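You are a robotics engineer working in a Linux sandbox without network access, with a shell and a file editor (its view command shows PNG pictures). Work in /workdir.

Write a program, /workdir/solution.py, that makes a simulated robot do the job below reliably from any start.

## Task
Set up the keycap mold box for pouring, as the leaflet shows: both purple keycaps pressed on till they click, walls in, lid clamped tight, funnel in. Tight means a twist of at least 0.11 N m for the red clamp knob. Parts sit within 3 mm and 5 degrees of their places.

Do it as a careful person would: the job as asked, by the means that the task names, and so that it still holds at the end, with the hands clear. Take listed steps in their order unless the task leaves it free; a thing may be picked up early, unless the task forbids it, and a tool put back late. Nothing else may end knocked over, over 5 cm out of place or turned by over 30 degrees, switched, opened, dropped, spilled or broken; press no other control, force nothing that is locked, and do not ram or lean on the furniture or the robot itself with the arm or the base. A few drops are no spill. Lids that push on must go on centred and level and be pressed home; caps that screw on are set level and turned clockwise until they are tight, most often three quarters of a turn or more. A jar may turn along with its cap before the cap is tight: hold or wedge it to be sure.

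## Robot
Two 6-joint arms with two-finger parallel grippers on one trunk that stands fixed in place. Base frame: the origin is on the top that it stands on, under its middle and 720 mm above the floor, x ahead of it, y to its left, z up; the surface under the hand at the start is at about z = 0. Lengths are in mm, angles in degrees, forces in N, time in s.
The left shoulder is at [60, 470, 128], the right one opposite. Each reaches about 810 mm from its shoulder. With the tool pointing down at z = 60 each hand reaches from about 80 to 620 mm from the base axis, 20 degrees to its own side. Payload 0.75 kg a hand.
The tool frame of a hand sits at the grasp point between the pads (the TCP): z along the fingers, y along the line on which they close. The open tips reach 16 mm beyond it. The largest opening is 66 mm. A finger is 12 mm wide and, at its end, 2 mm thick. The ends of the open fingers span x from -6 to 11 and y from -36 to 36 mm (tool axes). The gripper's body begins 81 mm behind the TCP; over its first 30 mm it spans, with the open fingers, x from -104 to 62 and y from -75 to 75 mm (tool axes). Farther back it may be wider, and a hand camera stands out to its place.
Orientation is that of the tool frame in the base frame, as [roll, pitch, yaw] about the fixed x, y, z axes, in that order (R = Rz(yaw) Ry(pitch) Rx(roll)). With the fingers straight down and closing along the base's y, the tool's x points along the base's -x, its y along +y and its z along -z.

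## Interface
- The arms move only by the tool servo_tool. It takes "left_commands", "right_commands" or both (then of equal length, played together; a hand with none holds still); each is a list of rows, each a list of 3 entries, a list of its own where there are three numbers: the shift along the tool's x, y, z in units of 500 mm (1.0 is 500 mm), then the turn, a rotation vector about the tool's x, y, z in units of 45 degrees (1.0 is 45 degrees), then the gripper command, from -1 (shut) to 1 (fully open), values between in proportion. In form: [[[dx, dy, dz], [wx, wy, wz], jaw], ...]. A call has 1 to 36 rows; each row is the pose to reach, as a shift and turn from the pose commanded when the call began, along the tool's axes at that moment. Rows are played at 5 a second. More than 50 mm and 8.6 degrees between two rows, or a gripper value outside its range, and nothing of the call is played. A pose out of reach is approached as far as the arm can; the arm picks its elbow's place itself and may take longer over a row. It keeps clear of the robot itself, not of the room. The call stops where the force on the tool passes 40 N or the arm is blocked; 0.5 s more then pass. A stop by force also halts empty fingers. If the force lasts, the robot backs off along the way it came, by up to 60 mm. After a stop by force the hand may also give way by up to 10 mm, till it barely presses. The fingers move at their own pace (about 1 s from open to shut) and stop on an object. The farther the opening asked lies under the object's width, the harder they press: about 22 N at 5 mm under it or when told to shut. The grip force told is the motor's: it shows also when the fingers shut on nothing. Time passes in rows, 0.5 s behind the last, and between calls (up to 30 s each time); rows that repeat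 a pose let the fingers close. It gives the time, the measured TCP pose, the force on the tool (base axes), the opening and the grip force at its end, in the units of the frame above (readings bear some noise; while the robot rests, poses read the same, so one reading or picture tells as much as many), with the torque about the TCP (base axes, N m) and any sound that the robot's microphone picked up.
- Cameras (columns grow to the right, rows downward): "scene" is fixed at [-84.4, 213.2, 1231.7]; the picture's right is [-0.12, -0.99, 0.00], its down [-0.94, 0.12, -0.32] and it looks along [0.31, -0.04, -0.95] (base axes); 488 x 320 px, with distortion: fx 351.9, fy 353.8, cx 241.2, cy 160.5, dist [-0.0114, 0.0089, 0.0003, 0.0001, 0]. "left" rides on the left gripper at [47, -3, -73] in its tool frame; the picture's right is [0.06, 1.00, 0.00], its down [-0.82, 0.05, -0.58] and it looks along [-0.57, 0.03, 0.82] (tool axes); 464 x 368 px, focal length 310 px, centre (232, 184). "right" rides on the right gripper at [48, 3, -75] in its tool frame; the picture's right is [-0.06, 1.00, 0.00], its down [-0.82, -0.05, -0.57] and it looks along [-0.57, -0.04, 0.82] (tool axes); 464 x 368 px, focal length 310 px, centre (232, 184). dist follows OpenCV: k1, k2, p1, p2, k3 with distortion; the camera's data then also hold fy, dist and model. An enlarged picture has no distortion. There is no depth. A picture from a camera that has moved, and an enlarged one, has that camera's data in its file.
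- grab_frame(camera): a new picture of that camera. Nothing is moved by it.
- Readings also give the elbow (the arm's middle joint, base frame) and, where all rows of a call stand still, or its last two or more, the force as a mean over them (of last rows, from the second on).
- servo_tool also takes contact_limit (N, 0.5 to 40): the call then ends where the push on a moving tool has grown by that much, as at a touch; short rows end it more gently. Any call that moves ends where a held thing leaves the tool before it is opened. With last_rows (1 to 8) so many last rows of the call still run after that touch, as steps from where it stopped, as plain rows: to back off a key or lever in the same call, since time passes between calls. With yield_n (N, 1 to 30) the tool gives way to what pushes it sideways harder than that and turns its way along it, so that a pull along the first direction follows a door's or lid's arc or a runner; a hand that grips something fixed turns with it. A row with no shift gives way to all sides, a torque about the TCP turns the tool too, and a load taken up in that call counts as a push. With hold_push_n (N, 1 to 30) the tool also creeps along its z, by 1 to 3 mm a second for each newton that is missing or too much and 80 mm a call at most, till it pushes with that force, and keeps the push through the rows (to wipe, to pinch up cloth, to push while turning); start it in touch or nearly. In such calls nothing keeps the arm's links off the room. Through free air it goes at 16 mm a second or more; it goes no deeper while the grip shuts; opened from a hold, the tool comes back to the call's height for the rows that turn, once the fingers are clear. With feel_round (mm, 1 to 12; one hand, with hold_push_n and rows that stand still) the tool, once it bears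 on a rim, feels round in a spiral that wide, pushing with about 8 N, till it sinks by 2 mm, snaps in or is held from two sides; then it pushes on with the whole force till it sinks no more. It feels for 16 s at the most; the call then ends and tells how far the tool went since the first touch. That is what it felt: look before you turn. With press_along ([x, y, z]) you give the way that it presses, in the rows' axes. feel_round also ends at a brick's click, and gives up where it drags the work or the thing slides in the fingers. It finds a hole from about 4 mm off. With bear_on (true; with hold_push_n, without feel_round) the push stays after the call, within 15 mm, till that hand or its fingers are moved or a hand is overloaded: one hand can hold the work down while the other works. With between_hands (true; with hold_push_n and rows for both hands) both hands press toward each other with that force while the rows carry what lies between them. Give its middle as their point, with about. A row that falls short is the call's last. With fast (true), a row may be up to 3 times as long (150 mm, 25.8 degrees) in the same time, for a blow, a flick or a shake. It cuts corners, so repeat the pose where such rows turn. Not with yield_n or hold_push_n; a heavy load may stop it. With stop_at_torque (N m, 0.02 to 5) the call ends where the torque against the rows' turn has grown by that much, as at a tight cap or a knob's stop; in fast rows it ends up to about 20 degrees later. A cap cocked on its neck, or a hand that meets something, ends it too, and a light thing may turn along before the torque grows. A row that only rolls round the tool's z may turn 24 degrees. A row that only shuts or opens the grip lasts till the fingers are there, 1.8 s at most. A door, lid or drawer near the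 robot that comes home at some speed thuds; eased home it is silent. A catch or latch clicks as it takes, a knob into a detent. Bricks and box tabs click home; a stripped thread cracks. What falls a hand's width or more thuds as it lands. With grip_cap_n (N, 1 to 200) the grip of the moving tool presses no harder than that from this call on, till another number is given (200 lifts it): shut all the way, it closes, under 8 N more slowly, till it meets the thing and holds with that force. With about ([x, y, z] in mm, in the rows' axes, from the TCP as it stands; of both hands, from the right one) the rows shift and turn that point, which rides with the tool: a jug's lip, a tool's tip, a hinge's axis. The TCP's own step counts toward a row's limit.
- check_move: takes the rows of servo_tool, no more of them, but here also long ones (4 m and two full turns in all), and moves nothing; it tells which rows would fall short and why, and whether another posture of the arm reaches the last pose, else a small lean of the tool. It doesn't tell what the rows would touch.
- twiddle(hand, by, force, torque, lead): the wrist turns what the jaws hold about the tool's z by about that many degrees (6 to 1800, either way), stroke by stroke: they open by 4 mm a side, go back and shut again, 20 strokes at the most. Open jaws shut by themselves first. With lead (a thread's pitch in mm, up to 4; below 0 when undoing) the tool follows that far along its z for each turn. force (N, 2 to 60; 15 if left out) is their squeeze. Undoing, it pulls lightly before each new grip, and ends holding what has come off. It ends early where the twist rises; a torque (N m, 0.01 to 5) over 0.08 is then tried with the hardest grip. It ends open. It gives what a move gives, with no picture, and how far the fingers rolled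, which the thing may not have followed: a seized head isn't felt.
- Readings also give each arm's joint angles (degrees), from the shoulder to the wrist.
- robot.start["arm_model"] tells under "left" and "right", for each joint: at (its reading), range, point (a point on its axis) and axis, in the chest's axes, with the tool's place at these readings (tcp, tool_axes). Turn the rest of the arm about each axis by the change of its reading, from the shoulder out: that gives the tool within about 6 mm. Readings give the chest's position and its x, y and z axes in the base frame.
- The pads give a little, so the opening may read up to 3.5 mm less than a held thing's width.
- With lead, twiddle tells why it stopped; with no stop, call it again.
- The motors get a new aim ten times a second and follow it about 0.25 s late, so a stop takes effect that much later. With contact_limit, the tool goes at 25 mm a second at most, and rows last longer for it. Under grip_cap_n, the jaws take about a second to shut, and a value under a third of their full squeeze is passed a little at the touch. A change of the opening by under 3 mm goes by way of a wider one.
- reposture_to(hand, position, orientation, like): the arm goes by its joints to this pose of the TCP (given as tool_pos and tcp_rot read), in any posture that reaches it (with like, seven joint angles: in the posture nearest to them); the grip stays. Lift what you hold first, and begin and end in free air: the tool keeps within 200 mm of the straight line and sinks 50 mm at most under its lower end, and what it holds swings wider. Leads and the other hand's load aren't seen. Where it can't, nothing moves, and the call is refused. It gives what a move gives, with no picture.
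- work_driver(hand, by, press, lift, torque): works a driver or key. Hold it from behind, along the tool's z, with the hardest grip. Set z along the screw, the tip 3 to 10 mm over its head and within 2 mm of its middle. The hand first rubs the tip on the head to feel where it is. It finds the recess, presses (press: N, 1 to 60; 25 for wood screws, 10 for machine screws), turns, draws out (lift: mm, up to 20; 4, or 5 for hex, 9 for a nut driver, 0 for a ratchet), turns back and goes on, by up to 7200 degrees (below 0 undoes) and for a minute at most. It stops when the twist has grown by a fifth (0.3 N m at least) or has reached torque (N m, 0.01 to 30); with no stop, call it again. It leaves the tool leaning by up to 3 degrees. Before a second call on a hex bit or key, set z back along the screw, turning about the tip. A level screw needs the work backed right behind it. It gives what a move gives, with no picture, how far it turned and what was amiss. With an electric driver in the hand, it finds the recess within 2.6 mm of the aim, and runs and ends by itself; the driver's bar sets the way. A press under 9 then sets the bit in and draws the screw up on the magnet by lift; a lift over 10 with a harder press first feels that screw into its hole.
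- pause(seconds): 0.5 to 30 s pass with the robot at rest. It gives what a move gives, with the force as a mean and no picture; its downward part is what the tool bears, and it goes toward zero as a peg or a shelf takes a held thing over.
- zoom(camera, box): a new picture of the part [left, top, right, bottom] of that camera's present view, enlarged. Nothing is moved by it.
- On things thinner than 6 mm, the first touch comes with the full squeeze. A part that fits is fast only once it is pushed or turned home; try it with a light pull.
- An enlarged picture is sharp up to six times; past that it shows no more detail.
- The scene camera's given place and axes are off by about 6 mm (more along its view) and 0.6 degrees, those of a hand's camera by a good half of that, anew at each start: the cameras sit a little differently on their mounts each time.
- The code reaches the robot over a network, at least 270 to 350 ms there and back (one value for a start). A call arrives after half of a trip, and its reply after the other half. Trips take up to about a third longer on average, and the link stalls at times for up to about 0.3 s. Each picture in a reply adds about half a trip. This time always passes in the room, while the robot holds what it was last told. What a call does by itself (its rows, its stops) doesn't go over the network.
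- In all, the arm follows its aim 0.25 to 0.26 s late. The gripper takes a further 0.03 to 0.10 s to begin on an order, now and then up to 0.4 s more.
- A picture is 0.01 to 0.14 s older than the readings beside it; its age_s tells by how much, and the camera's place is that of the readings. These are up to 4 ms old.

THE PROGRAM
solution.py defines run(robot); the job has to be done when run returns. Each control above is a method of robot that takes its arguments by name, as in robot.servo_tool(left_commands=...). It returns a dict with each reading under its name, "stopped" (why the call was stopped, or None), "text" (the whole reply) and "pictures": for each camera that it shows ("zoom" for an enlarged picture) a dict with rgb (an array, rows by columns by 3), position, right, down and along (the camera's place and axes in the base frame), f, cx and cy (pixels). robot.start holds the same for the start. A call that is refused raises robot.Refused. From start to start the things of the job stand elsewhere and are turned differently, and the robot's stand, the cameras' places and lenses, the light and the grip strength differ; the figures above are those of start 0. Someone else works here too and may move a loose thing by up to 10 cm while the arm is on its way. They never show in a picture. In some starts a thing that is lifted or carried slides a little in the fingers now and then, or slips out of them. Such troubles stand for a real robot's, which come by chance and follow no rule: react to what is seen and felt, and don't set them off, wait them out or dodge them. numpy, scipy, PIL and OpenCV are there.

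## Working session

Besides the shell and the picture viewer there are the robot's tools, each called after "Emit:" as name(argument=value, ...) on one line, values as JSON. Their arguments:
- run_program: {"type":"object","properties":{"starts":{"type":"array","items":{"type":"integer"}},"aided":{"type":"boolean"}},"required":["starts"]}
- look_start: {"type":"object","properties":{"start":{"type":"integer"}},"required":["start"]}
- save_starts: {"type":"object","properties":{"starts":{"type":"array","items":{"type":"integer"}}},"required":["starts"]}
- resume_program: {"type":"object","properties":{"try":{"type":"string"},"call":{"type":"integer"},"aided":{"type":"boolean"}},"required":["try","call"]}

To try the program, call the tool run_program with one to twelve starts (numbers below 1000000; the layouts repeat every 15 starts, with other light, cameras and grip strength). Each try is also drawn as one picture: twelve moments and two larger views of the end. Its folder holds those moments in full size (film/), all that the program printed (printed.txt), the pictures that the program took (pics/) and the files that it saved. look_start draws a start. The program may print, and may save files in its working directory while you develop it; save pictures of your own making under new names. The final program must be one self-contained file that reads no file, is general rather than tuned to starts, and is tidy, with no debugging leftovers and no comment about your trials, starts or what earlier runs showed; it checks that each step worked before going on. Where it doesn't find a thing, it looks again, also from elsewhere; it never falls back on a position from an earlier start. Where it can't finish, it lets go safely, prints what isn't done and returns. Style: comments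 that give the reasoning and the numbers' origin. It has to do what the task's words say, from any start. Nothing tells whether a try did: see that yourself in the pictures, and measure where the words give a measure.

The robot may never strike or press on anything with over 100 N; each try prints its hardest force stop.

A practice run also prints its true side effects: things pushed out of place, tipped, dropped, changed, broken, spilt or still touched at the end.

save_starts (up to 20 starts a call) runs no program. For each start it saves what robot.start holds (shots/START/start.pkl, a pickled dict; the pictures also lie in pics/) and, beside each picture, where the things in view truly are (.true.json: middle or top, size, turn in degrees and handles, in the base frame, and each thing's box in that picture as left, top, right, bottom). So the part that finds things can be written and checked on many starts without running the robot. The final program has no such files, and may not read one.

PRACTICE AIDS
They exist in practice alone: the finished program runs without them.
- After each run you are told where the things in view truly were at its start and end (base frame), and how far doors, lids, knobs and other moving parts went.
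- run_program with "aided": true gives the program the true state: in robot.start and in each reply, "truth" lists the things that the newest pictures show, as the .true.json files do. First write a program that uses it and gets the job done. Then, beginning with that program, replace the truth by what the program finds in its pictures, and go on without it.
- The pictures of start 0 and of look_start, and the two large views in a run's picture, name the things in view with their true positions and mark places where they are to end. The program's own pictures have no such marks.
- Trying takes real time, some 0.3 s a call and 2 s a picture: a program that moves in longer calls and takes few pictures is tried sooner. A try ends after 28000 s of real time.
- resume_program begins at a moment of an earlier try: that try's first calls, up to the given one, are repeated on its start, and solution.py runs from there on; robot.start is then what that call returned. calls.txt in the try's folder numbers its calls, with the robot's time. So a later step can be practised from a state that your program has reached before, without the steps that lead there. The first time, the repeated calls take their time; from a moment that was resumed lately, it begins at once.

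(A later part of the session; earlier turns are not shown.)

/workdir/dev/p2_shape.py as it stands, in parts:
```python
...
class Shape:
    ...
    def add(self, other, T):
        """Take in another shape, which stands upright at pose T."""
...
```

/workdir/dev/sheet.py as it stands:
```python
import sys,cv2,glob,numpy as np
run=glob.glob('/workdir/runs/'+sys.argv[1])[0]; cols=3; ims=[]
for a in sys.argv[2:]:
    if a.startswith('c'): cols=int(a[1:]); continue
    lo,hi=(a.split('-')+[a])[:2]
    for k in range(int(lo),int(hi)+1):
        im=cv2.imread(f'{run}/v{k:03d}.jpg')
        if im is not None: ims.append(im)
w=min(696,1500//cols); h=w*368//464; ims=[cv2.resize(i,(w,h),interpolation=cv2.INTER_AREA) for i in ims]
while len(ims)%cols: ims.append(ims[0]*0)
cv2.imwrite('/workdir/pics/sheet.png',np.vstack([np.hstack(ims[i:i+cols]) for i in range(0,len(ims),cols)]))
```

```bash
cd /workdir && cat runs/014_start1/notes.txt; ls runs/014_start1 | head -80; cat runs/014_start1/printed.txt | tail -20
```

```text
9 v000 scene
11 view left 0.8 0.24 [ 0.    0.39  0.33 -0.02  0.06  0.01] [236.99 147.83   4.9 ] 0.94
13 view left 0.74 0.63 [-0.   -0.18  0.91 -0.46 -0.23  2.34] [239.52 150.87   5.5 ] 0.54
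15 view left 0.81 0.77 [-0.    0.27  0.75 -0.69 -0.19  2.42] [240.63 151.55   3.11] 0.17
17 view left 0.76 0.77 [-0.    0.24  0.79 -0.65 -0.16  2.28] [240.28 151.71   3.24] 0.27
19 view left 0.74 0.84 [-0.    0.35  0.64 -0.7  -0.04  2.23] [240.46 151.68   3.3 ] 0.36
21 view left 0.73 0.82 [-0.    0.37  0.68 -0.69 -0.08  2.3 ] [240.39 151.83   3.  ] 0.41
21 cal True
24 v001 keycap [np.float64(0.79)]
24 no grasp takes the keycap there
24 no grasp takes the keycap there
26 v002 long wall [np.float64(0.65), np.float64(0.62)]
30 v003 long wall [np.float64(0.75), np.float64(0.73)]
30 pick long wall left 0.9 tilt 0.4 height -3.4 [-0.97 -9.55 -5.32  8.38 -2.9  -0.19]
35 at [-0.58  0.27 -0.3   0.15  0.09  0.29]
37 grip 3.7 33.5 [-0.19 -0.33 -0.51 -0.07 -0.1  -0.07]
40 inhand 1.0 169 [-0.95 -0.36  2.4  -0.46 -1.86 -0.27] open 3.7
40 v004 held
42 mold 0.84 593 [-0.33 -1.34 -1.34 -0.71  0.15  0.2 ]
47 approach [ 0.01 -0.53  0.37 -0.01 -0.16 -0.22]
48 mold 0.87 399 [-0.25  0.05 -0.23  0.29  0.78 -0.16]
48 inhand 0.98 169 [-0.59  0.03  1.08 -0.02 -0.54  0.03] open 3.7
48 miss [-1.42  1.1  -0.62 -1.    0.68 -0.03]
48 v005 hover
53 approach [ 0.02  0.27 -1.36  0.25  0.12  0.02]
54 mold 0.89 375 [-0.09 -0.11 -0.23 -0.09  0.1  -0.03]
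54 inhand 0.99 168 [ 0.08  0.11 -0.13 -0.19  0.08  0.03] open 3.7
54 miss [-0.05  0.77 -1.21 -0.09 -0.48  0.07]
54 v006 hover
55 down 32.0 [ 0.92  0.7  31.77 -0.02 -0.31 -0.07] [0.1, -1.4, 4.1] 3.7 []
56 down 29.0 [ 1.04  0.02 29.59 -0.11 -0.31 -0.06] [0.0, 0.0, 9.3] 3.7 []
57 down 25.0 [-0.42 -0.12 28.17 -0.2   0.1   0.14] [-0.6, -0.9, 10.9] 3.7 []
58 down 5 [-0.89 -0.07  8.09  0.01  0.1   0.07] [-1.0, 2.5, 13.6] 3.7 []
59 down -4 [-0.39 -0.1  -1.14  0.02  0.11  0.05] [-0.1, 0.9, 12.3] 3.7 []
60 v007 down
65 mold 0.78 [ 0.54  0.15  0.61 -0.09 -0.88 -0.01]
65 after 0.94 [ 1.    0.5   1.18 -0.33  1.03  0.05]
65 v008 after
68 v009 long wall [np.float64(0.39), np.float64(0.48)]
72 v010 long wall [np.float64(0.5)]
72 pick long wall left 1.0 tilt 10.8 height -24.3 [  3.29 -14.92 -17.96  -4.93   5.55  -2.62]
77 at [ 1.28  1.47  3.55 -0.13 -0.48  0.55]
79 grip 4.1 32.7 [-0.02  0.68  3.96 -0.29  0.08  1.02]
82 inhand 0.68 240 [  5.56   0.08 -14.2    1.64  11.39  -1.33] open 3.7
82 v011 held
84 mold 0.78 694 [-0.52 -0.59 -0.89 -0.28 -0.14  0.4 ]
89 approach [-0.49  0.43  0.39  0.03 -0.05 -0.22]
90 mold 0.86 609 [-0.23  1.2   2.23  0.66  1.61 -0.2 ]
90 inhand 0.78 227 [ 1.62  1.78 -1.22 -2.82 -0.58  1.37] open 3.7
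90 miss [ 1.12  0.26 -0.45 -4.89  0.99 -0.17]
90 v012 hover
95 approach [ 0.33 -0.08 -0.04 -0.06 -0.07  0.03]
96 mold 0.82 557 [-0.18  0.37 -0.12 -0.12  0.32  0.07]
96 inhand 0.78 225 [ 0.39  0.11 -0.05 -0.16 -0.43  0.09] open 3.7
96 miss [-0.46 -0.09  0.28 -0.54  0.26 -0.02]
96 v013 hover
97 down 32.0 [ 0.7   0.16 32.28 -0.11  0.01 -0.05] [1.2, 0.1, 5.5] 3.7 []
98 down 29.0 [-0.17 -1.07 31.88 -0.39  0.23  0.26] [1.7, 1.5, 10.4] 3.7 []
99 down 25.0 [-1.8  -0.18 25.87 -0.38  0.22 -0.15] [1.1, -3.0, 5.1] 3.7 []
100 down 5 [-1.7  -0.23  7.2  -0.36  0.23 -0.19] [0.0, -1.7, 5.4] 3.7 []
101 down -4 [-1.82 -0.38 -0.64 -0.44  0.34 -0.27] [0.0, 1.6, 8.6] 3.7 []
102 v014 down
107 mold 0.81 [ 0.17 -0.63 -0.36 -0.03 -0.79 -0.26]
107 after 0.95 [5.7  0.46 4.56 0.03 3.68 0.26]
107 v015 after
110 v016 short wall [np.float64(0.76), np.float64(0.71)]
114 v017 short wall [np.float64(0.55)]
114 pick short wall left 0.5 tilt 4.9 height 0.6 [-1.18  0.83  3.14  2.64 -0.37 -0.  ]
119 at [ 0.27 -0.6  -0.72  0.19  0.06  0.34]
121 grip 3.9 32.9 [ 0.65 -1.   -1.23 -0.01 -0.13  0.27]
124 inhand 1.0 140 [-6.   -0.04  8.32  0.53 -2.77 -0.49] open 3.9
124 v018 held
126 mold 0.84 1398 [ 2.1   0.33 -0.54 -0.07 -2.8   0.03]
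131 approach [ 0.39 -0.47  0.67  0.24 -0.03 -0.11]
132 mold 0.83 1131 [ 0.34  0.62  0.01  0.43 -0.09 -0.08]
132 inhand 1.0 140 [ 0.41  0.23 -0.6  -0.46  0.17 -0.  ] open 3.9
132 miss [-0.23  0.43  0.84  0.15 -0.26  0.12]
132 v019 hover
137 approach [ 0.73  0.35  0.26  0.25 -0.03 -0.04]
138 mold 0.8 1156 [-0.09 -0.29 -0.2  -0.06  0.02 -0.04]
138 inhand 0.99 140 [ 0.02 -0.05 -0.05  0.08 -0.01  0.  ] open 3.9
138 miss [ 0.6  -0.86  0.57 -0.09 -0.26  0.02]
138 v020 hover
139 down 32.0 [ 0.06 -0.95 31.95 -0.   -0.13 -0.16] [0.5, -0.4, 5.0] 3.9 []
140 down 29.0 [ 0.2  -1.04 29.56  0.   -0.13 -0.16] [-1.7, 0.6, 5.2] 3.9 []
141 down 25.0 [-0.13 -1.03 25.67  0.01 -0.03 -0.09] [-0.1, -1.2, 4.3] 3.9 []
142 down 5 [-0.27 -1.2   7.37 -0.16  0.19 -0.06] [-0.1, 0.6, 11.1] 3.9 []
143 down -4 [-0.33 -1.71 -0.19 -0.25  0.2  -0.08] [-2.5, 2.8, 17.1] 3.9 []
144 v021 down
149 mold 0.78 [ 0.18 -0.46  0.18 -0.44  0.12 -0.02]
149 after 0.92 [-0.02  0.18 -0.23  3.33 -0.64  0.33]
149 v022 after
152 v023 short wall [np.float64(0.67)]
156 v024 short wall [np.float64(0.6)]
156 pick short wall left 0.5 tilt 2.6 height -2.0 [-0.89 -4.55 -7.93 -4.04 -1.02  0.01]
161 at [-0.4   0.48  0.44  0.08 -0.14  0.08]
163 grip 3.8 33.2 [-0.92 -0.31 -0.16 -0.22 -0.03 -0.03]
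166 inhand 0.99 141 [-1.86 -0.14  3.5  -0.51 -0.33  0.1 ] open 3.8
166 v025 held
168 mold 0.84 1390 [ 0.39  0.94 -0.57  0.87 -0.17  0.02]
173 approach [ 0.27  0.26  0.7  -0.07 -0.2   0.32]
174 mold 0.79 1282 [ 0.08 -0.42  0.27 -0.18  0.12  0.08]
174 inhand 0.94 142 [ 0.51 -0.11 -1.82  0.18 -0.62 -0.06] open 3.8
174 miss [-0.11  0.51  2.13 -0.94  0.03  0.24]
174 v026 hover
179 approach [ 0.08 -0.14 -0.02 -0.08  0.11  0.05]
180 mold 0.79 1249 [-0.09 -0.01 -0.15 -0.03 -0.1  -0.  ]
180 inhand 0.98 142 [-0.05 -0.04  0.81  0.03  0.45  0.1 ] open 3.8
180 miss [-0.53 -0.52 -0.54  0.56  0.13 -0.07]
180 v027 hover
181 down 32.0 [ 0.44 -0.74 32.29 -0.26  0.12  0.23] [1.1, -2.0, 4.1] 3.8 []
182 down 29.0 [ 0.13 -0.42 29.7  -0.16  0.12  0.22] [0.8, -1.0, 4.1] 3.8 []
183 down 25.0 [ 0.06 -0.44 24.73 -0.25  0.13  0.01] [0.6, -2.6, 4.2] 3.8 []
184 down 5 [-0.52 -0.78  9.69 -0.52  0.44 -0.18] [-0.8, 0.4, 12.5] 3.8 []
185 down -4 [-0.58 -0.66  1.52 -0.42  0.34 -0.18] [-0.7, 2.9, 14.9] 3.8 []
186 v028 down
191 mold 0.78 [ 0.17 -0.15  0.15  0.03 -0.02 -0.06]
191 after 0.76 [-0.19 -0.6   2.31  0.64 -0.46  0.08]
191 v029 after
194 v030 lid 1.00
194 no grasp takes the lid there
196 v031 knob [np.float64(0.78)]
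198 v032 knob [np.float64(0.79)]
200 v033 knob [np.float64(0.75)]
204 v034 knob [np.float64(0.79)]
204 pick knob left 1.8 tilt 1.3 height -4.1 [-1.45 -1.23 -3.    4.71 -5.67  1.12]
209 at [-0.36 -0.33 -0.1   0.06 -0.08  0.07]
211 grip 24.6 33.0 [-0.36 -0.12 -0.3   0.14 -0.01 -0.03]
214 inhand 0.47 236 [-2.    0.13  2.17 -0.76 -4.6  -0.09] open 24.6
214 v035 held
216 mold 0.81 700 [-1.97 -1.3  -1.33  0.05  0.85 -0.16]
221 approach [ 0.01  0.59 -0.16 -0.24 -0.   -0.13]
222 mold 0.89 682 [-0.11  0.17  0.24 -0.09  0.76  0.18]
222 inhand 0.74 244 [ 0.55 -0.07 -1.25  0.65 -0.51  0.19] open 24.6
222 miss [ 0.2   1.5   0.99 -0.66  0.8  -0.37]
222 v036 hover
227 approach [-0.02  0.49  0.    0.23  0.03  0.16]
228 mold 0.82 669 [ 0.22  0.15  0.36  0.17 -0.43 -0.03]
228 inhand 0.68 249 [ 0.05 -0.06 -0.32  0.26 -1.25  0.22] open 24.6
228 miss [ 0.43  0.14 -0.39 -0.19  1.04  0.04]
228 v037 hover
229 down 11.0 [ 1.46 -0.45 11.68 -0.12  0.24 -0.07] [-1.9, 2.6, 3.9] 24.6 []
230 down 8.0 [ 0.53 -1.09  7.82  0.02  0.09 -0.07] [0.8, -1.2, 2.9] 24.6 []
231 down 4.0 [ 0.83 -1.01  5.53  0.03  0.09 -0.08] [1.1, -3.3, 13.6] 24.6 []
232 v038 down
233 time: 465.0
left_tool_pos: [251.4, 214.9, 83.3]
left_tcp_rot: [-177.4, 5.5, -23.2]
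left_wrist_force: [0.9, -1.9, -1.5]
left_mean force: [0.64, -1.01, -0.89]
left_torque: [-0.23, -0.1, 0.01]
left_gripp e: [0.01, -0.01, 0.01]
right_gripper_width: 66.0
right_grip_force: 0.3
right_joint angles: [-54.8, -30.5, 0.0, 104.6, -0.1, 106.2, 0.2]
right_elbow: [2.9, -389.2, 415.2]
chest position: [0.0, 0.0, 127.9]
chest axes: [[1.0, 0.0, 0.0], [0.0, 1.0, 0.0], [0.0, 0.0, 1.0]]
fingers rolled: 390.0
strokes: 7 [   4.04    1.42    0.47   12.36   12.2  -147.65]
238 mold 0.72 [-1.77  3.47  0.22  0.3   1.93  0.36]
238 after 0.61 [ 2.97  3.61  1.59  1.44 -2.54  0.46]
238 v039 after
241 v040 funnel []
241 the funnel isn't where it was
calls.txt
film
film.png
log.pkl
notes.txt
pics
printed.txt
solution.py
v000.jpg
v000.pkl
v001.jpg
v001.pkl
v002.jpg
v002.pkl
v003.jpg
v003.pkl
v004.jpg
v004.pkl
v005.jpg
v005.pkl
v006.jpg
v006.pkl
v007.jpg
v007.pkl
v008.jpg
v008.pkl
v009.jpg
v009.pkl
v010.jpg
v010.pkl
v011.jpg
v011.pkl
v012.jpg
v012.pkl
v013.jpg
v013.pkl
v014.jpg
v014.pkl
v015.jpg
v015.pkl
v016.jpg
v016.pkl
v017.jpg
v017.pkl
v018.jpg
v018.pkl
v019.jpg
v019.pkl
v020.jpg
v020.pkl
v021.jpg
v021.pkl
v022.jpg
v022.pkl
v023.jpg
v023.pkl
v024.jpg
v024.pkl
v025.jpg
v025.pkl
v026.jpg
v026.pkl
v027.jpg
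v027.pkl
v028.jpg
v028.pkl
v029.jpg
v029.pkl
v030.jpg
v030.pkl
v031.jpg
v031.pkl
v032.jpg
v032.pkl
v033.jpg
v033.pkl
v034.jpg
v034.pkl
v035.jpg
v035.pkl
```

View /workdir/runs/014_start1/film.png

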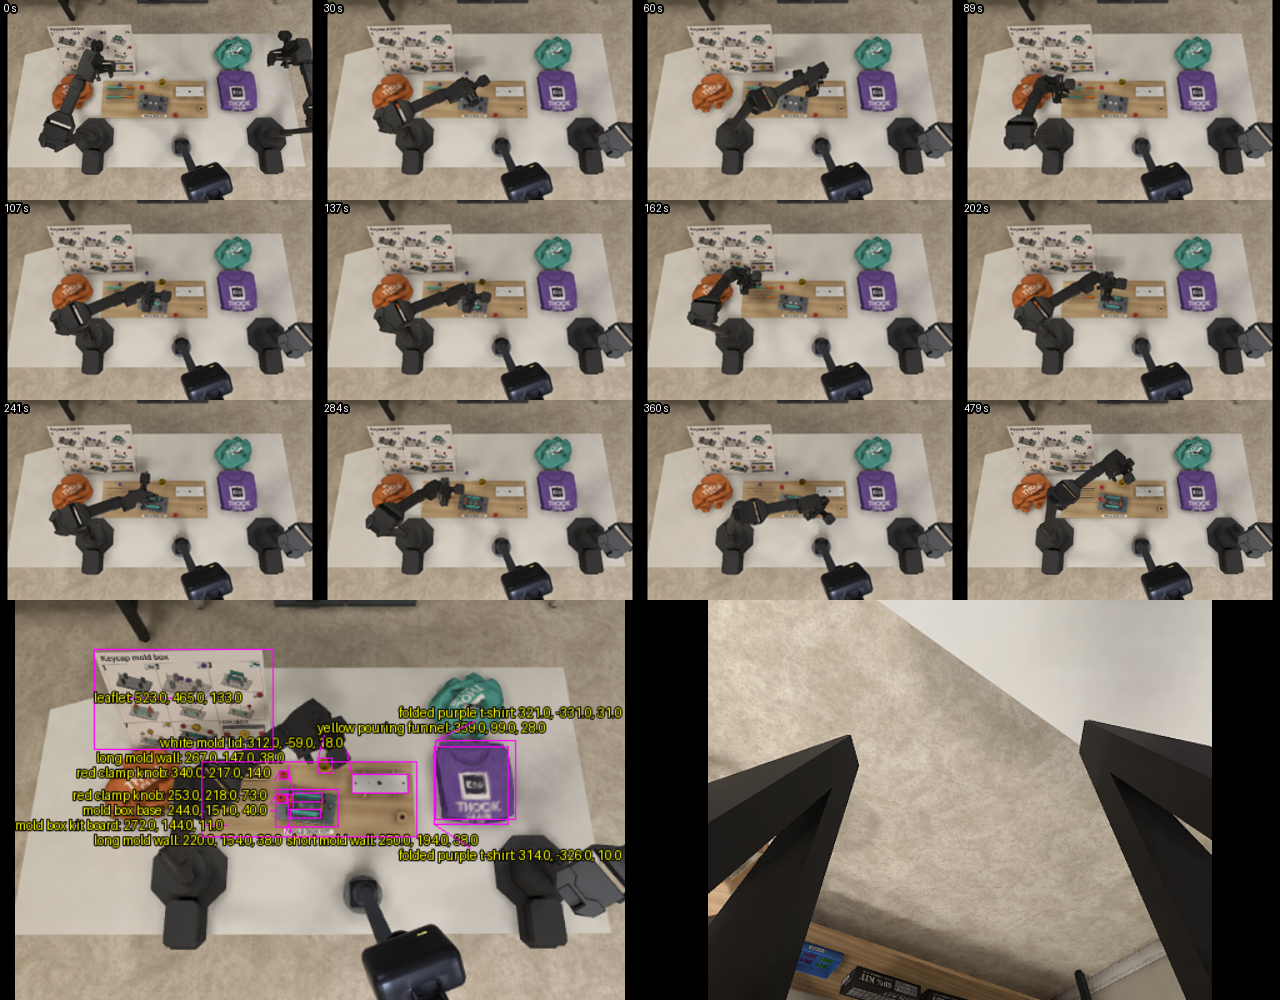

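```bash
cd /workdir && python3 dev/sheet.py 014_start1 1-12 c3 && cp pics/sheet.png pics/s1.png && python3 dev/sheet.py 014_start1 16-20 30 31 34-40 c3 && cp pics/sheet.png pics/s2.png; python3 - <<'E'
import pickle
L=pickle.load(open('/workdir/runs/014_start1/log.pkl','rb'))
r=[l for l in L if l['call']=='twiddle'][0]['r']
print(r['text'][-900:]); print(r.keys()); print(r['stopped'])
E
```

```text
time: 465.0
left_tool_pos: [251.4, 214.9, 83.3]
left_tcp_rot: [-177.4, 5.5, -23.2]
left_wrist_force: [0.9, -1.9, -1.5]
left_mean force: [0.64, -1.01, -0.89]
left_torque: [-0.23, -0.1, 0.01]
left_gripper_width: 65.8
left_grip_force: 0.0
left_joint angles: [52.9, 3.2, 0.0, 115.2, 0.5, 67.7, -150.7]
left_elbow: [107.2, 408.3, 425.1]
right_tool_pos: [167.4, -622.8, 299.0]
right_tcp_rot: [-179.9, -0.3, 125.0]
right_wrist_force: [0.1, -0.2, -0.3]
right_mean force: [0.07, 0.24, 0.1]
right_torque: [0.01, -0.01, 0.01]
right_gripper_width: 66.0
right_grip_force: 0.3
right_joint angles: [-54.8, -30.5, 0.0, 104.6, -0.1, 106.2, 0.2]
right_elbow: [2.9, -389.2, 415.2]
chest position: [0.0, 0.0, 127.9]
chest axes: [[1.0, 0.0, 0.0], [0.0, 1.0, 0.0], [0.0, 0.0, 1.0]]
fingers rolled: 390.0
strokes: 7
dict_keys(['stopped', 'text', 'time', 'left_tool_pos', 'left_tcp_rot', 'left_wrist_force', 'left_mean force', 'left_torque', 'left_gripper_width', 'left_grip_force', 'left_joint angles', 'left_elbow', 'right_tool_pos', 'right_tcp_rot', 'right_wrist_force', 'right_mean force', 'right_torque', 'right_gripper_width', 'right_grip_force', 'right_joint angles', 'right_elbow', 'chest position', 'chest axes', 'fingers rolled', 'strokes', 'truth'])
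None
```

View /workdir/pics/s1.png

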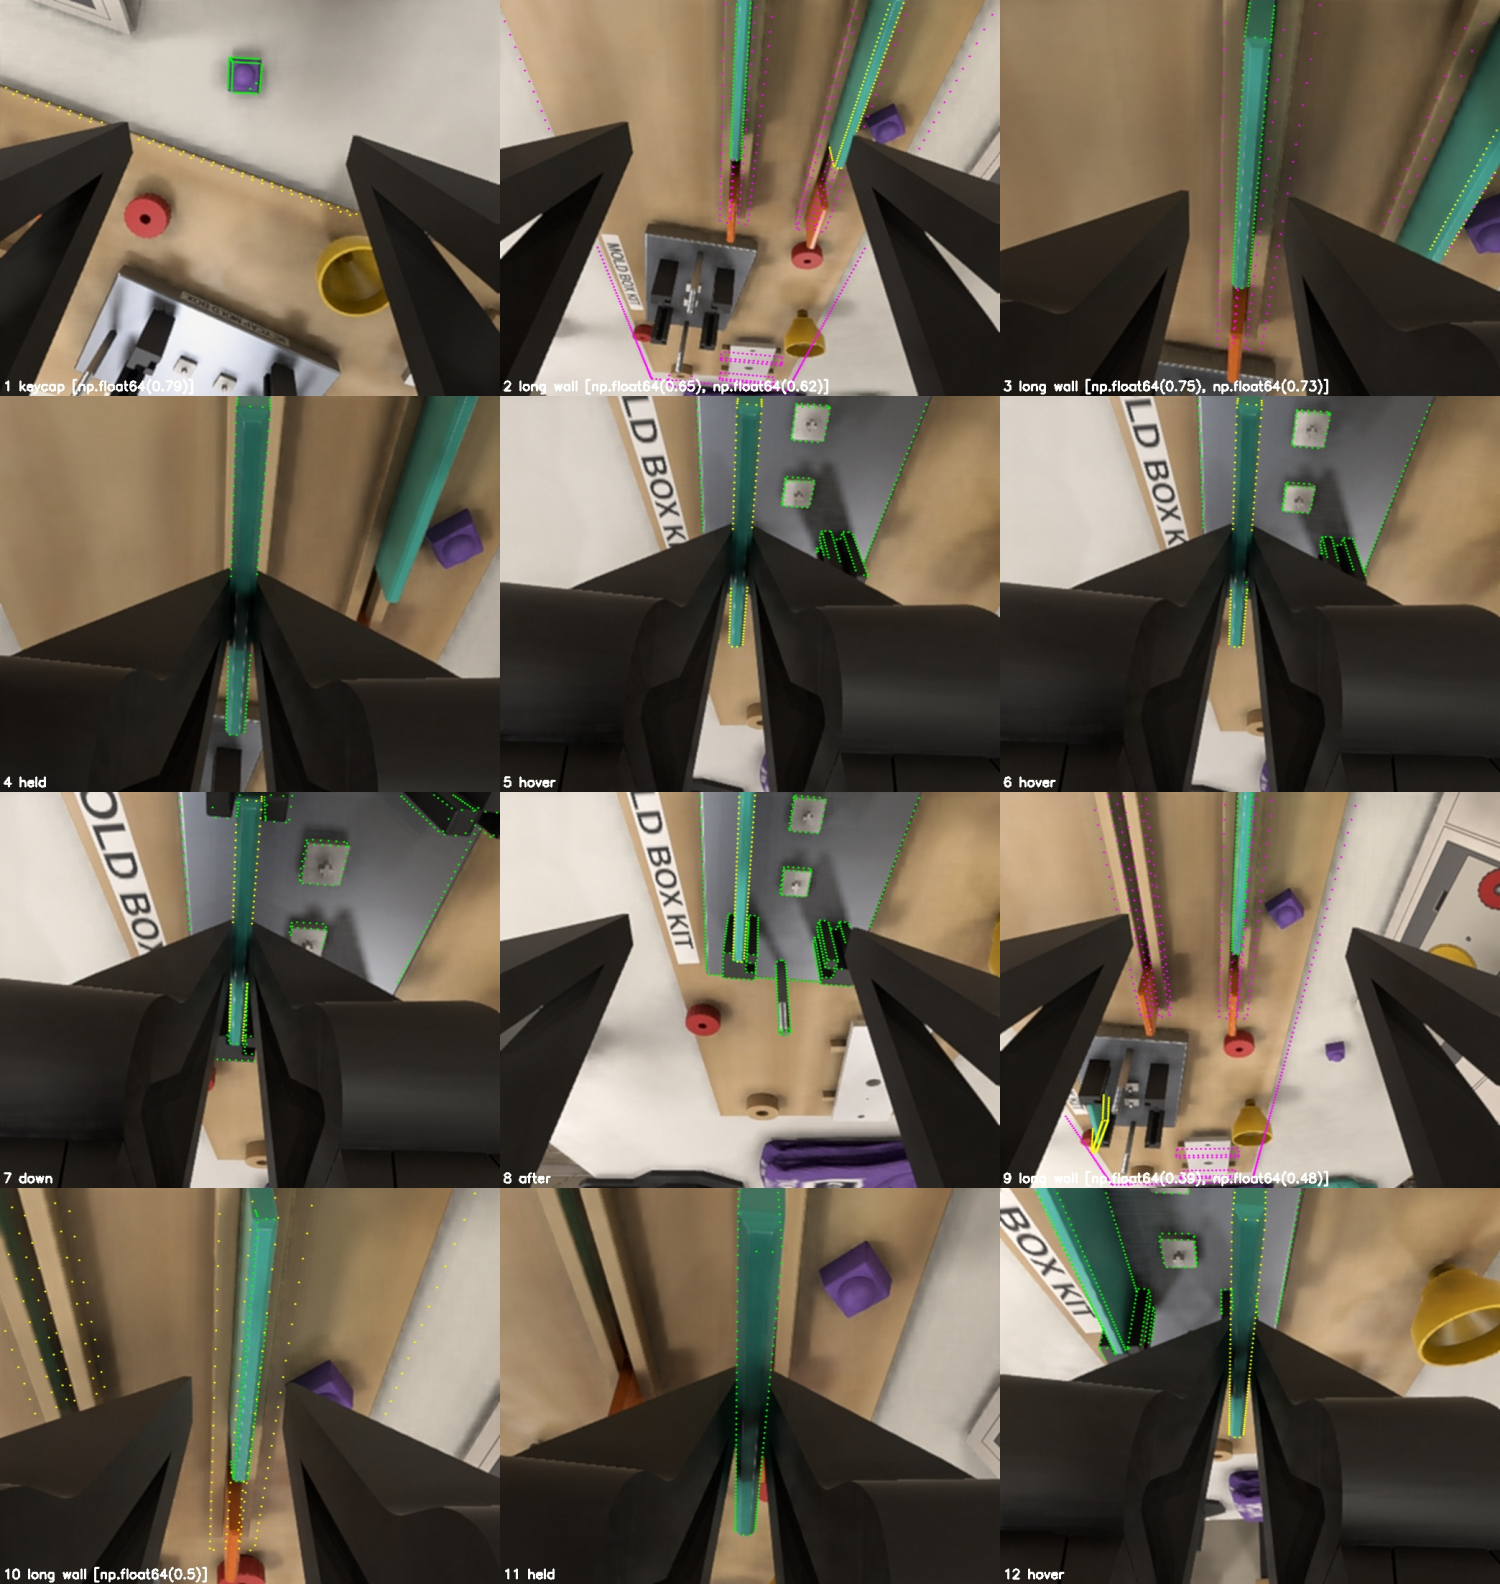

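View /workdir/pics/s2.png

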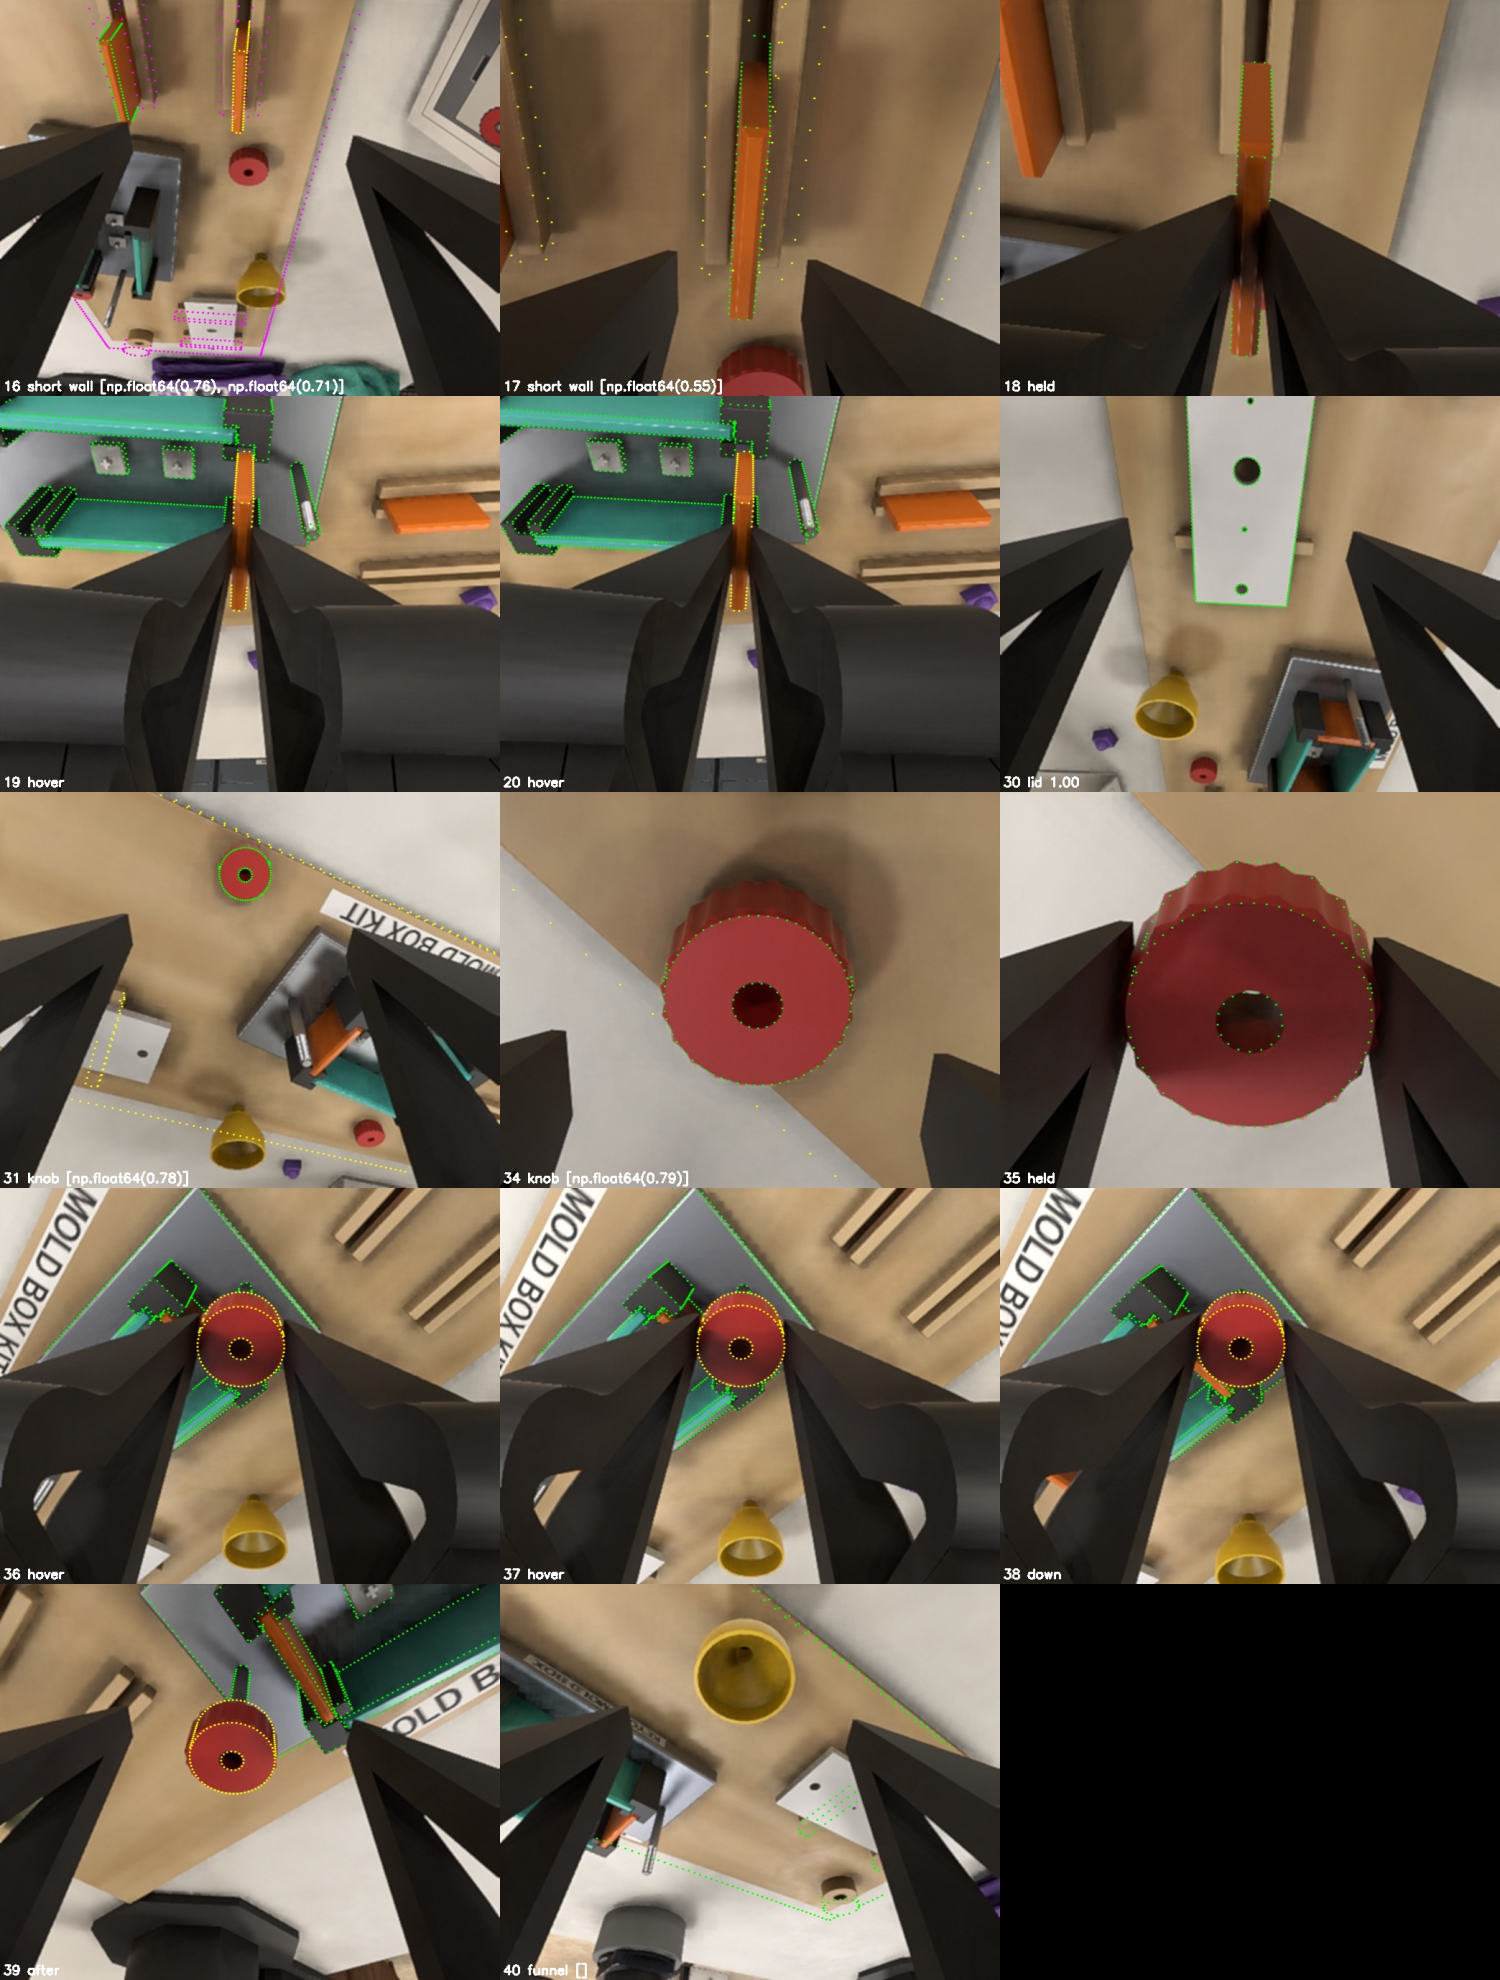

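```bash
cd /workdir && cat dev/tools.py && python3 - <<'E'
import pickle,numpy as np
L=pickle.load(open('/workdir/runs/014_start1/log.pkl','rb'))
for l in L[224:240]:
    r=l['r']; print(l['n'],l['call'],r.get('time'),[ {k:v for k,v in a.items() if k not in('box','name','size')} for a in r.get('truth',[]) if 'knob' in a['name']][:2])
ks=set()
for l in L: ks|=set(l['r'].keys())
print(ks)
for l in L:
    if 'truth' in l['r']:
        for a in l['r']['truth']:
            if a['name'] not in ks: ks.add(a['name']); print(a)
E
```

```text
import pickle, json, glob, os, sys
def draw(pic, items, scale=1, others=()):
    im=cv2.resize(pic.rgb,None,fx=scale,fy=scale,interpolation=cv2.INTER_CUBIC).copy()
    for k,(shape,T) in enumerate(items):
        pl,px,ac,to,rim=visible_edges(shape,T,pic,others)
        for p,r in zip(px,rim):
            cv2.circle(im,tuple(np.round(((p+0.5)*scale-0.5)*16).astype(int)),14,[(0,255,0),(255,255,0),(255,0,255),(0,255,255)][k%4] if r else (0,160,255),-1,cv2.LINE_AA,4)
    return im
def save(name,im): cv2.imwrite(name,im[:,:,::-1])
def loadpic(path):
    d=json.load(open(path+'.json')); d['rgb']=cv2.imread(path+'.png')[:,:,::-1].copy(); return d
def shape_fit(make, g, free, obs, paint=None, rounds=3, verbose=True, reach=1.0):
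    """obs: list of [picture, T, others]; fits shape parameters and poses together"""
    g=dict(g)
    for it in range(rounds):
        sh=make(**g); rows=[]; rhs=[]; n=len(obs); scores=[]
        for k,o in enumerate(obs):
            pic=o[0]; others=o[2] if len(o)>2 else ()
            f=fit(sh,o[1],[pic],reach,paint=paint,others=others); o[1]=T=f.pose; scores.append(round(f.score,2))
            pl,px,ac,to,rim=visible_edges(sh,T,pic,others,paint is not None)
            pr=max(3,0.6*reach*pic.scale(T[:3,3]))
            off,me=edge_candidates(pic,px,ac,to,rim,pr,paint)
            b=me*np.exp(-.5*(off/(0.5*pr))**2); j=b.argmax(1); w=b[np.arange(len(j)),j]*np.where(rim,1,.3); d=off[np.arange(len(j)),j]; d[w<1e-3]=0
            J=np.zeros((len(pl),6*n+len(free)))
            for a in range(6):
                s=np.zeros(6); s[a]=1e-3 if a<3 else 1e-5
                J[:,6*k+a]=np.sum((pic.project(apply(nudge(T,s),pl))-px)*ac,1)/s[a]
            from scipy.spatial import cKDTree
            eye=apply(inv(T),pic.eye)
            for a,name in enumerate(free):
                g2=dict(g); g2[name]+=0.01
                p2,t2=make(**g2).outline(eye)[:2]; dist,idx=cKDTree(p2).query(pl)
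                J[:,6*n+a]=np.where(dist<0.05,np.sum((pic.project(apply(T,p2[idx]))-px)*ac,1)/0.01,0)
            rows.append(J*np.sqrt(w)[:,None]); rhs.append(d*np.sqrt(w))
        J=np.vstack(rows); r=np.concatenate(rhs); H=J.T@J+np.diag([1e-4]*(6*n)+[1.0]*len(free)); x=np.linalg.solve(H,J.T@r)
        for k,o in enumerate(obs): o[1]=nudge(o[1],x[6*k:6*k+6])
        for a,name in enumerate(free): g[name]+=x[6*n+a]
        if verbose: print(scores,'rms',round(float(np.std(r-J@x)),2),{k:round(float(g[k]),2) for k in free})
    sd=np.sqrt(np.diag(np.linalg.inv(H)))[6*n:]
    if verbose: print('sd',dict(zip(free,sd.round(2).tolist())))
    return g
225 servo_tool 390.4 [{'centre': [250.0, 215.0, 89.0], 'yaw': -70.0, 'tilt': 3, 'foot_top_z': [82.0, 97.0]}, {'centre': [340.0, 216.0, 14.0], 'yaw': -128.0, 'tilt': 0, 'foot_top_z': [7.0, 21.0]}]
226 servo_tool 391.6 [{'centre': [251.0, 217.0, 87.0], 'yaw': -69.0, 'tilt': 3, 'foot_top_z': [79.0, 94.0]}, {'centre': [340.0, 216.0, 14.0], 'yaw': -128.0, 'tilt': 0, 'foot_top_z': [7.0, 21.0]}]
227 servo_tool 392.9 [{'centre': [252.0, 217.0, 84.0], 'yaw': -69.0, 'tilt': 4, 'foot_top_z': [76.0, 92.0]}, {'centre': [340.0, 216.0, 14.0], 'yaw': -128.0, 'tilt': 0, 'foot_top_z': [7.0, 21.0]}]
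228 grab_frame None [{'centre': [252.0, 217.0, 84.0], 'yaw': -69.0, 'tilt': 4, 'foot_top_z': [76.0, 91.0]}, {'centre': [340.0, 216.0, 14.0], 'yaw': -128.0, 'tilt': 0, 'foot_top_z': [7.0, 21.0]}]
229 servo_tool 395.3 [{'centre': [252.0, 218.0, 80.0], 'yaw': -69.0, 'tilt': 5, 'foot_top_z': [72.0, 88.0]}, {'centre': [340.0, 217.0, 14.0], 'yaw': -128.0, 'tilt': 0, 'foot_top_z': [7.0, 21.0]}]
230 servo_tool 396.7 [{'centre': [253.0, 217.0, 76.0], 'yaw': -69.0, 'tilt': 5, 'foot_top_z': [68.0, 84.0]}, {'centre': [340.0, 217.0, 14.0], 'yaw': -128.0, 'tilt': 0, 'foot_top_z': [7.0, 21.0]}]
231 servo_tool 398.2 [{'centre': [253.0, 217.0, 74.0], 'yaw': -70.0, 'tilt': 0, 'foot_top_z': [67.0, 81.0]}, {'centre': [340.0, 217.0, 14.0], 'yaw': -128.0, 'tilt': 0, 'foot_top_z': [7.0, 21.0]}]
232 grab_frame None [{'centre': [253.0, 217.0, 74.0], 'yaw': -70.0, 'tilt': 0, 'foot_top_z': [67.0, 81.0]}, {'centre': [340.0, 217.0, 14.0], 'yaw': -128.0, 'tilt': 0, 'foot_top_z': [7.0, 21.0]}]
233 twiddle 465.0 [{'centre': [253.0, 218.0, 73.0], 'yaw': -96.0, 'tilt': 0, 'foot_top_z': [66.0, 80.0]}, {'centre': [340.0, 217.0, 14.0], 'yaw': -128.0, 'tilt': 0, 'foot_top_z': [7.0, 21.0]}]
234 servo_tool 467.1 [{'centre': [253.0, 218.0, 73.0], 'yaw': -115.0, 'tilt': 0, 'foot_top_z': [66.0, 80.0]}, {'centre': [340.0, 217.0, 14.0], 'yaw': -128.0, 'tilt': 0, 'foot_top_z': [7.0, 21.0]}]
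235 servo_tool 468.9 [{'centre': [253.0, 218.0, 73.0], 'yaw': -117.0, 'tilt': 0, 'foot_top_z': [66.0, 80.0]}, {'centre': [340.0, 217.0, 14.0], 'yaw': -128.0, 'tilt': 0, 'foot_top_z': [7.0, 21.0]}]
236 servo_tool 469.9 [{'centre': [253.0, 218.0, 73.0], 'yaw': -117.0, 'tilt': 0, 'foot_top_z': [66.0, 80.0]}, {'centre': [340.0, 217.0, 14.0], 'yaw': -128.0, 'tilt': 0, 'foot_top_z': [7.0, 21.0]}]
237 servo_tool 472.0 [{'centre': [253.0, 218.0, 73.0], 'yaw': -117.0, 'tilt': 0, 'foot_top_z': [66.0, 80.0]}, {'centre': [340.0, 217.0, 14.0], 'yaw': -128.0, 'tilt': 0, 'foot_top_z': [7.0, 21.0]}]
238 grab_frame None [{'centre': [253.0, 218.0, 73.0], 'yaw': -117.0, 'tilt': 0, 'foot_top_z': [66.0, 80.0]}, {'centre': [340.0, 217.0, 14.0], 'yaw': -128.0, 'tilt': 0, 'foot_top_z': [7.0, 21.0]}]
239 servo_tool 474.0 [{'centre': [253.0, 218.0, 73.0], 'yaw': -117.0, 'tilt': 0, 'foot_top_z': [66.0, 80.0]}, {'centre': [340.0, 217.0, 14.0], 'yaw': -128.0, 'tilt': 0, 'foot_top_z': [7.0, 21.0]}]
240 servo_tool 478.2 [{'centre': [253.0, 218.0, 73.0], 'yaw': -117.0, 'tilt': 0, 'foot_top_z': [66.0, 80.0]}, {'centre': [340.0, 217.0, 14.0], 'yaw': -128.0, 'tilt': 0, 'foot_top_z': [7.0, 21.0]}]
{"left joints allow a turn about the tool's z of", '1.86 times; it has an f, cx and cy of its own', '1.19 times; it has an f, cx and cy of its own', 'left_elbow', 'right_grip_force', 'left_mean force', 'left_grip_force', '1.98 times; it has an f, cx and cy of its own', '1.49 times; it has an f, cx and cy of its own', 'left hand out of reach, approached as far as the arm can', 'right_torque', 'right_elbow', 'left_joint angles', 'left_wrist_force', '1.99 times; it has an f, cx and cy of its own', 'right_wrist_force', '2.85 times; it has an f, cx and cy of its own', '1.35 times; it has an f, cx and cy of its own', 'text',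 'left_tcp_rot', 'left_gripper_width', 'chest axes', '1.65 times; it has an f, cx and cy of its own', '1.54 times; it has an f, cx and cy of its own', "right joints allow a turn about the tool's z of", 'stopped', 'taken', '1.39 times; it has an f, cx and cy of its own', '2.77 times; it has an f, cx and cy of its own', 'left_torque', 'right_joint angles', 'time', 'left_tool_pos', 'fingers rolled', 'right_gripper_width', '1.88 times; it has an f, cx and cy of its own', '1.71 times; it has an f, cx and cy of its own', '1.66 times; it has an f, cx and cy of its own', 'right_tool_pos', '2.99 times; it has an f, cx and cy of its own', 'strokes', '3.00 times; it has an f, cx and cy of its own', 'chest position', 'right_tcp_rot', '1.51 times; it has an f, cx and cy of its own', 'right_mean force', 'truth'}
{'name': 'mold box base', 'centre': [243.0, 150.0, 40.0], 'size': [164.0, 90.0, 66.0], 'yaw': 82.0, 'tilt': 0, 'foot_top_z': [7.0, 73.0]}
{'name': 'long mold wall', 'centre': [332.0, 374.0, 24.0], 'size': [81.0, 5.0, 34.0], 'yaw': -90.0, 'tilt': 0, 'foot_top_z': [7.0, 41.0]}
{'name': 'short mold wall', 'centre': [332.0, 282.0, 24.0], 'size': [41.0, 5.0, 34.0], 'yaw': -90.0, 'tilt': 0, 'foot_top_z': [7.0, 41.0]}
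{'name': 'white mold lid', 'centre': [312.0, -58.0, 18.0], 'size': [158.0, 56.0, 6.0], 'yaw': -90.0, 'tilt': 0, 'foot_top_z': [15.0, 21.0]}
{'name': 'yellow pouring funnel', 'centre': [359.0, 99.0, 28.0], 'size': [42.0, 42.0, 42.0], 'yaw': -73.0, 'tilt': 0, 'foot_top_z': [7.0, 49.0]}
{'name': 'purple master keycap', 'centre': [360.0, 344.0, 15.0], 'size': [18.0, 18.0, 15.0], 'yaw': 130.0, 'tilt': 0, 'foot_top_z': [7.0, 22.0]}
{'name': 'red clamp knob', 'centre': [176.0, 26.0, 14.0], 'size': [26.0, 25.0, 14.0], 'yaw': -153.0, 'tilt': 0, 'foot_top_z': [7.0, 21.0]}
{'name': 'folded purple t-shirt', 'centre': [321.0, -331.0, 31.0], 'size': [215.0, 244.0, 21.0], 'yaw': -89.0, 'tilt': 0, 'foot_top_z': [21.0, 41.0]}
{'name': 'teal t-shirt', 'centre': [556.0, -339.0, 28.0], 'corners': [[557.0, -443.0, 23.0], [673.0, -368.0, 12.0], [542.0, -216.0, 16.0], [449.0, -295.0, 19.0]], 'top_z': 94.0}
{'name': 'orange t-shirt', 'centre': [308.0, 619.0, 28.0], 'corners': [[322.0, 496.0, 16.0], [415.0, 575.0, 19.0], [307.0, 723.0, 23.0], [191.0, 648.0, 12.0]], 'top_z': 94.0}
{'name': 'leaflet', 'centre': [523.0, 465.0, 133.0], 'size': [420.0, 193.0, 265.0], 'yaw': -89.0, 'tilt': 0, 'foot_top_z': [0.0, 265.0]}
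{'name': 'mold box kit board', 'centre': [272.0, 144.0, 11.0], 'size': [600.0, 220.0, 21.0], 'yaw': -90.0, 'tilt': 0, 'foot_top_z': [0.0, 21.0]}
```

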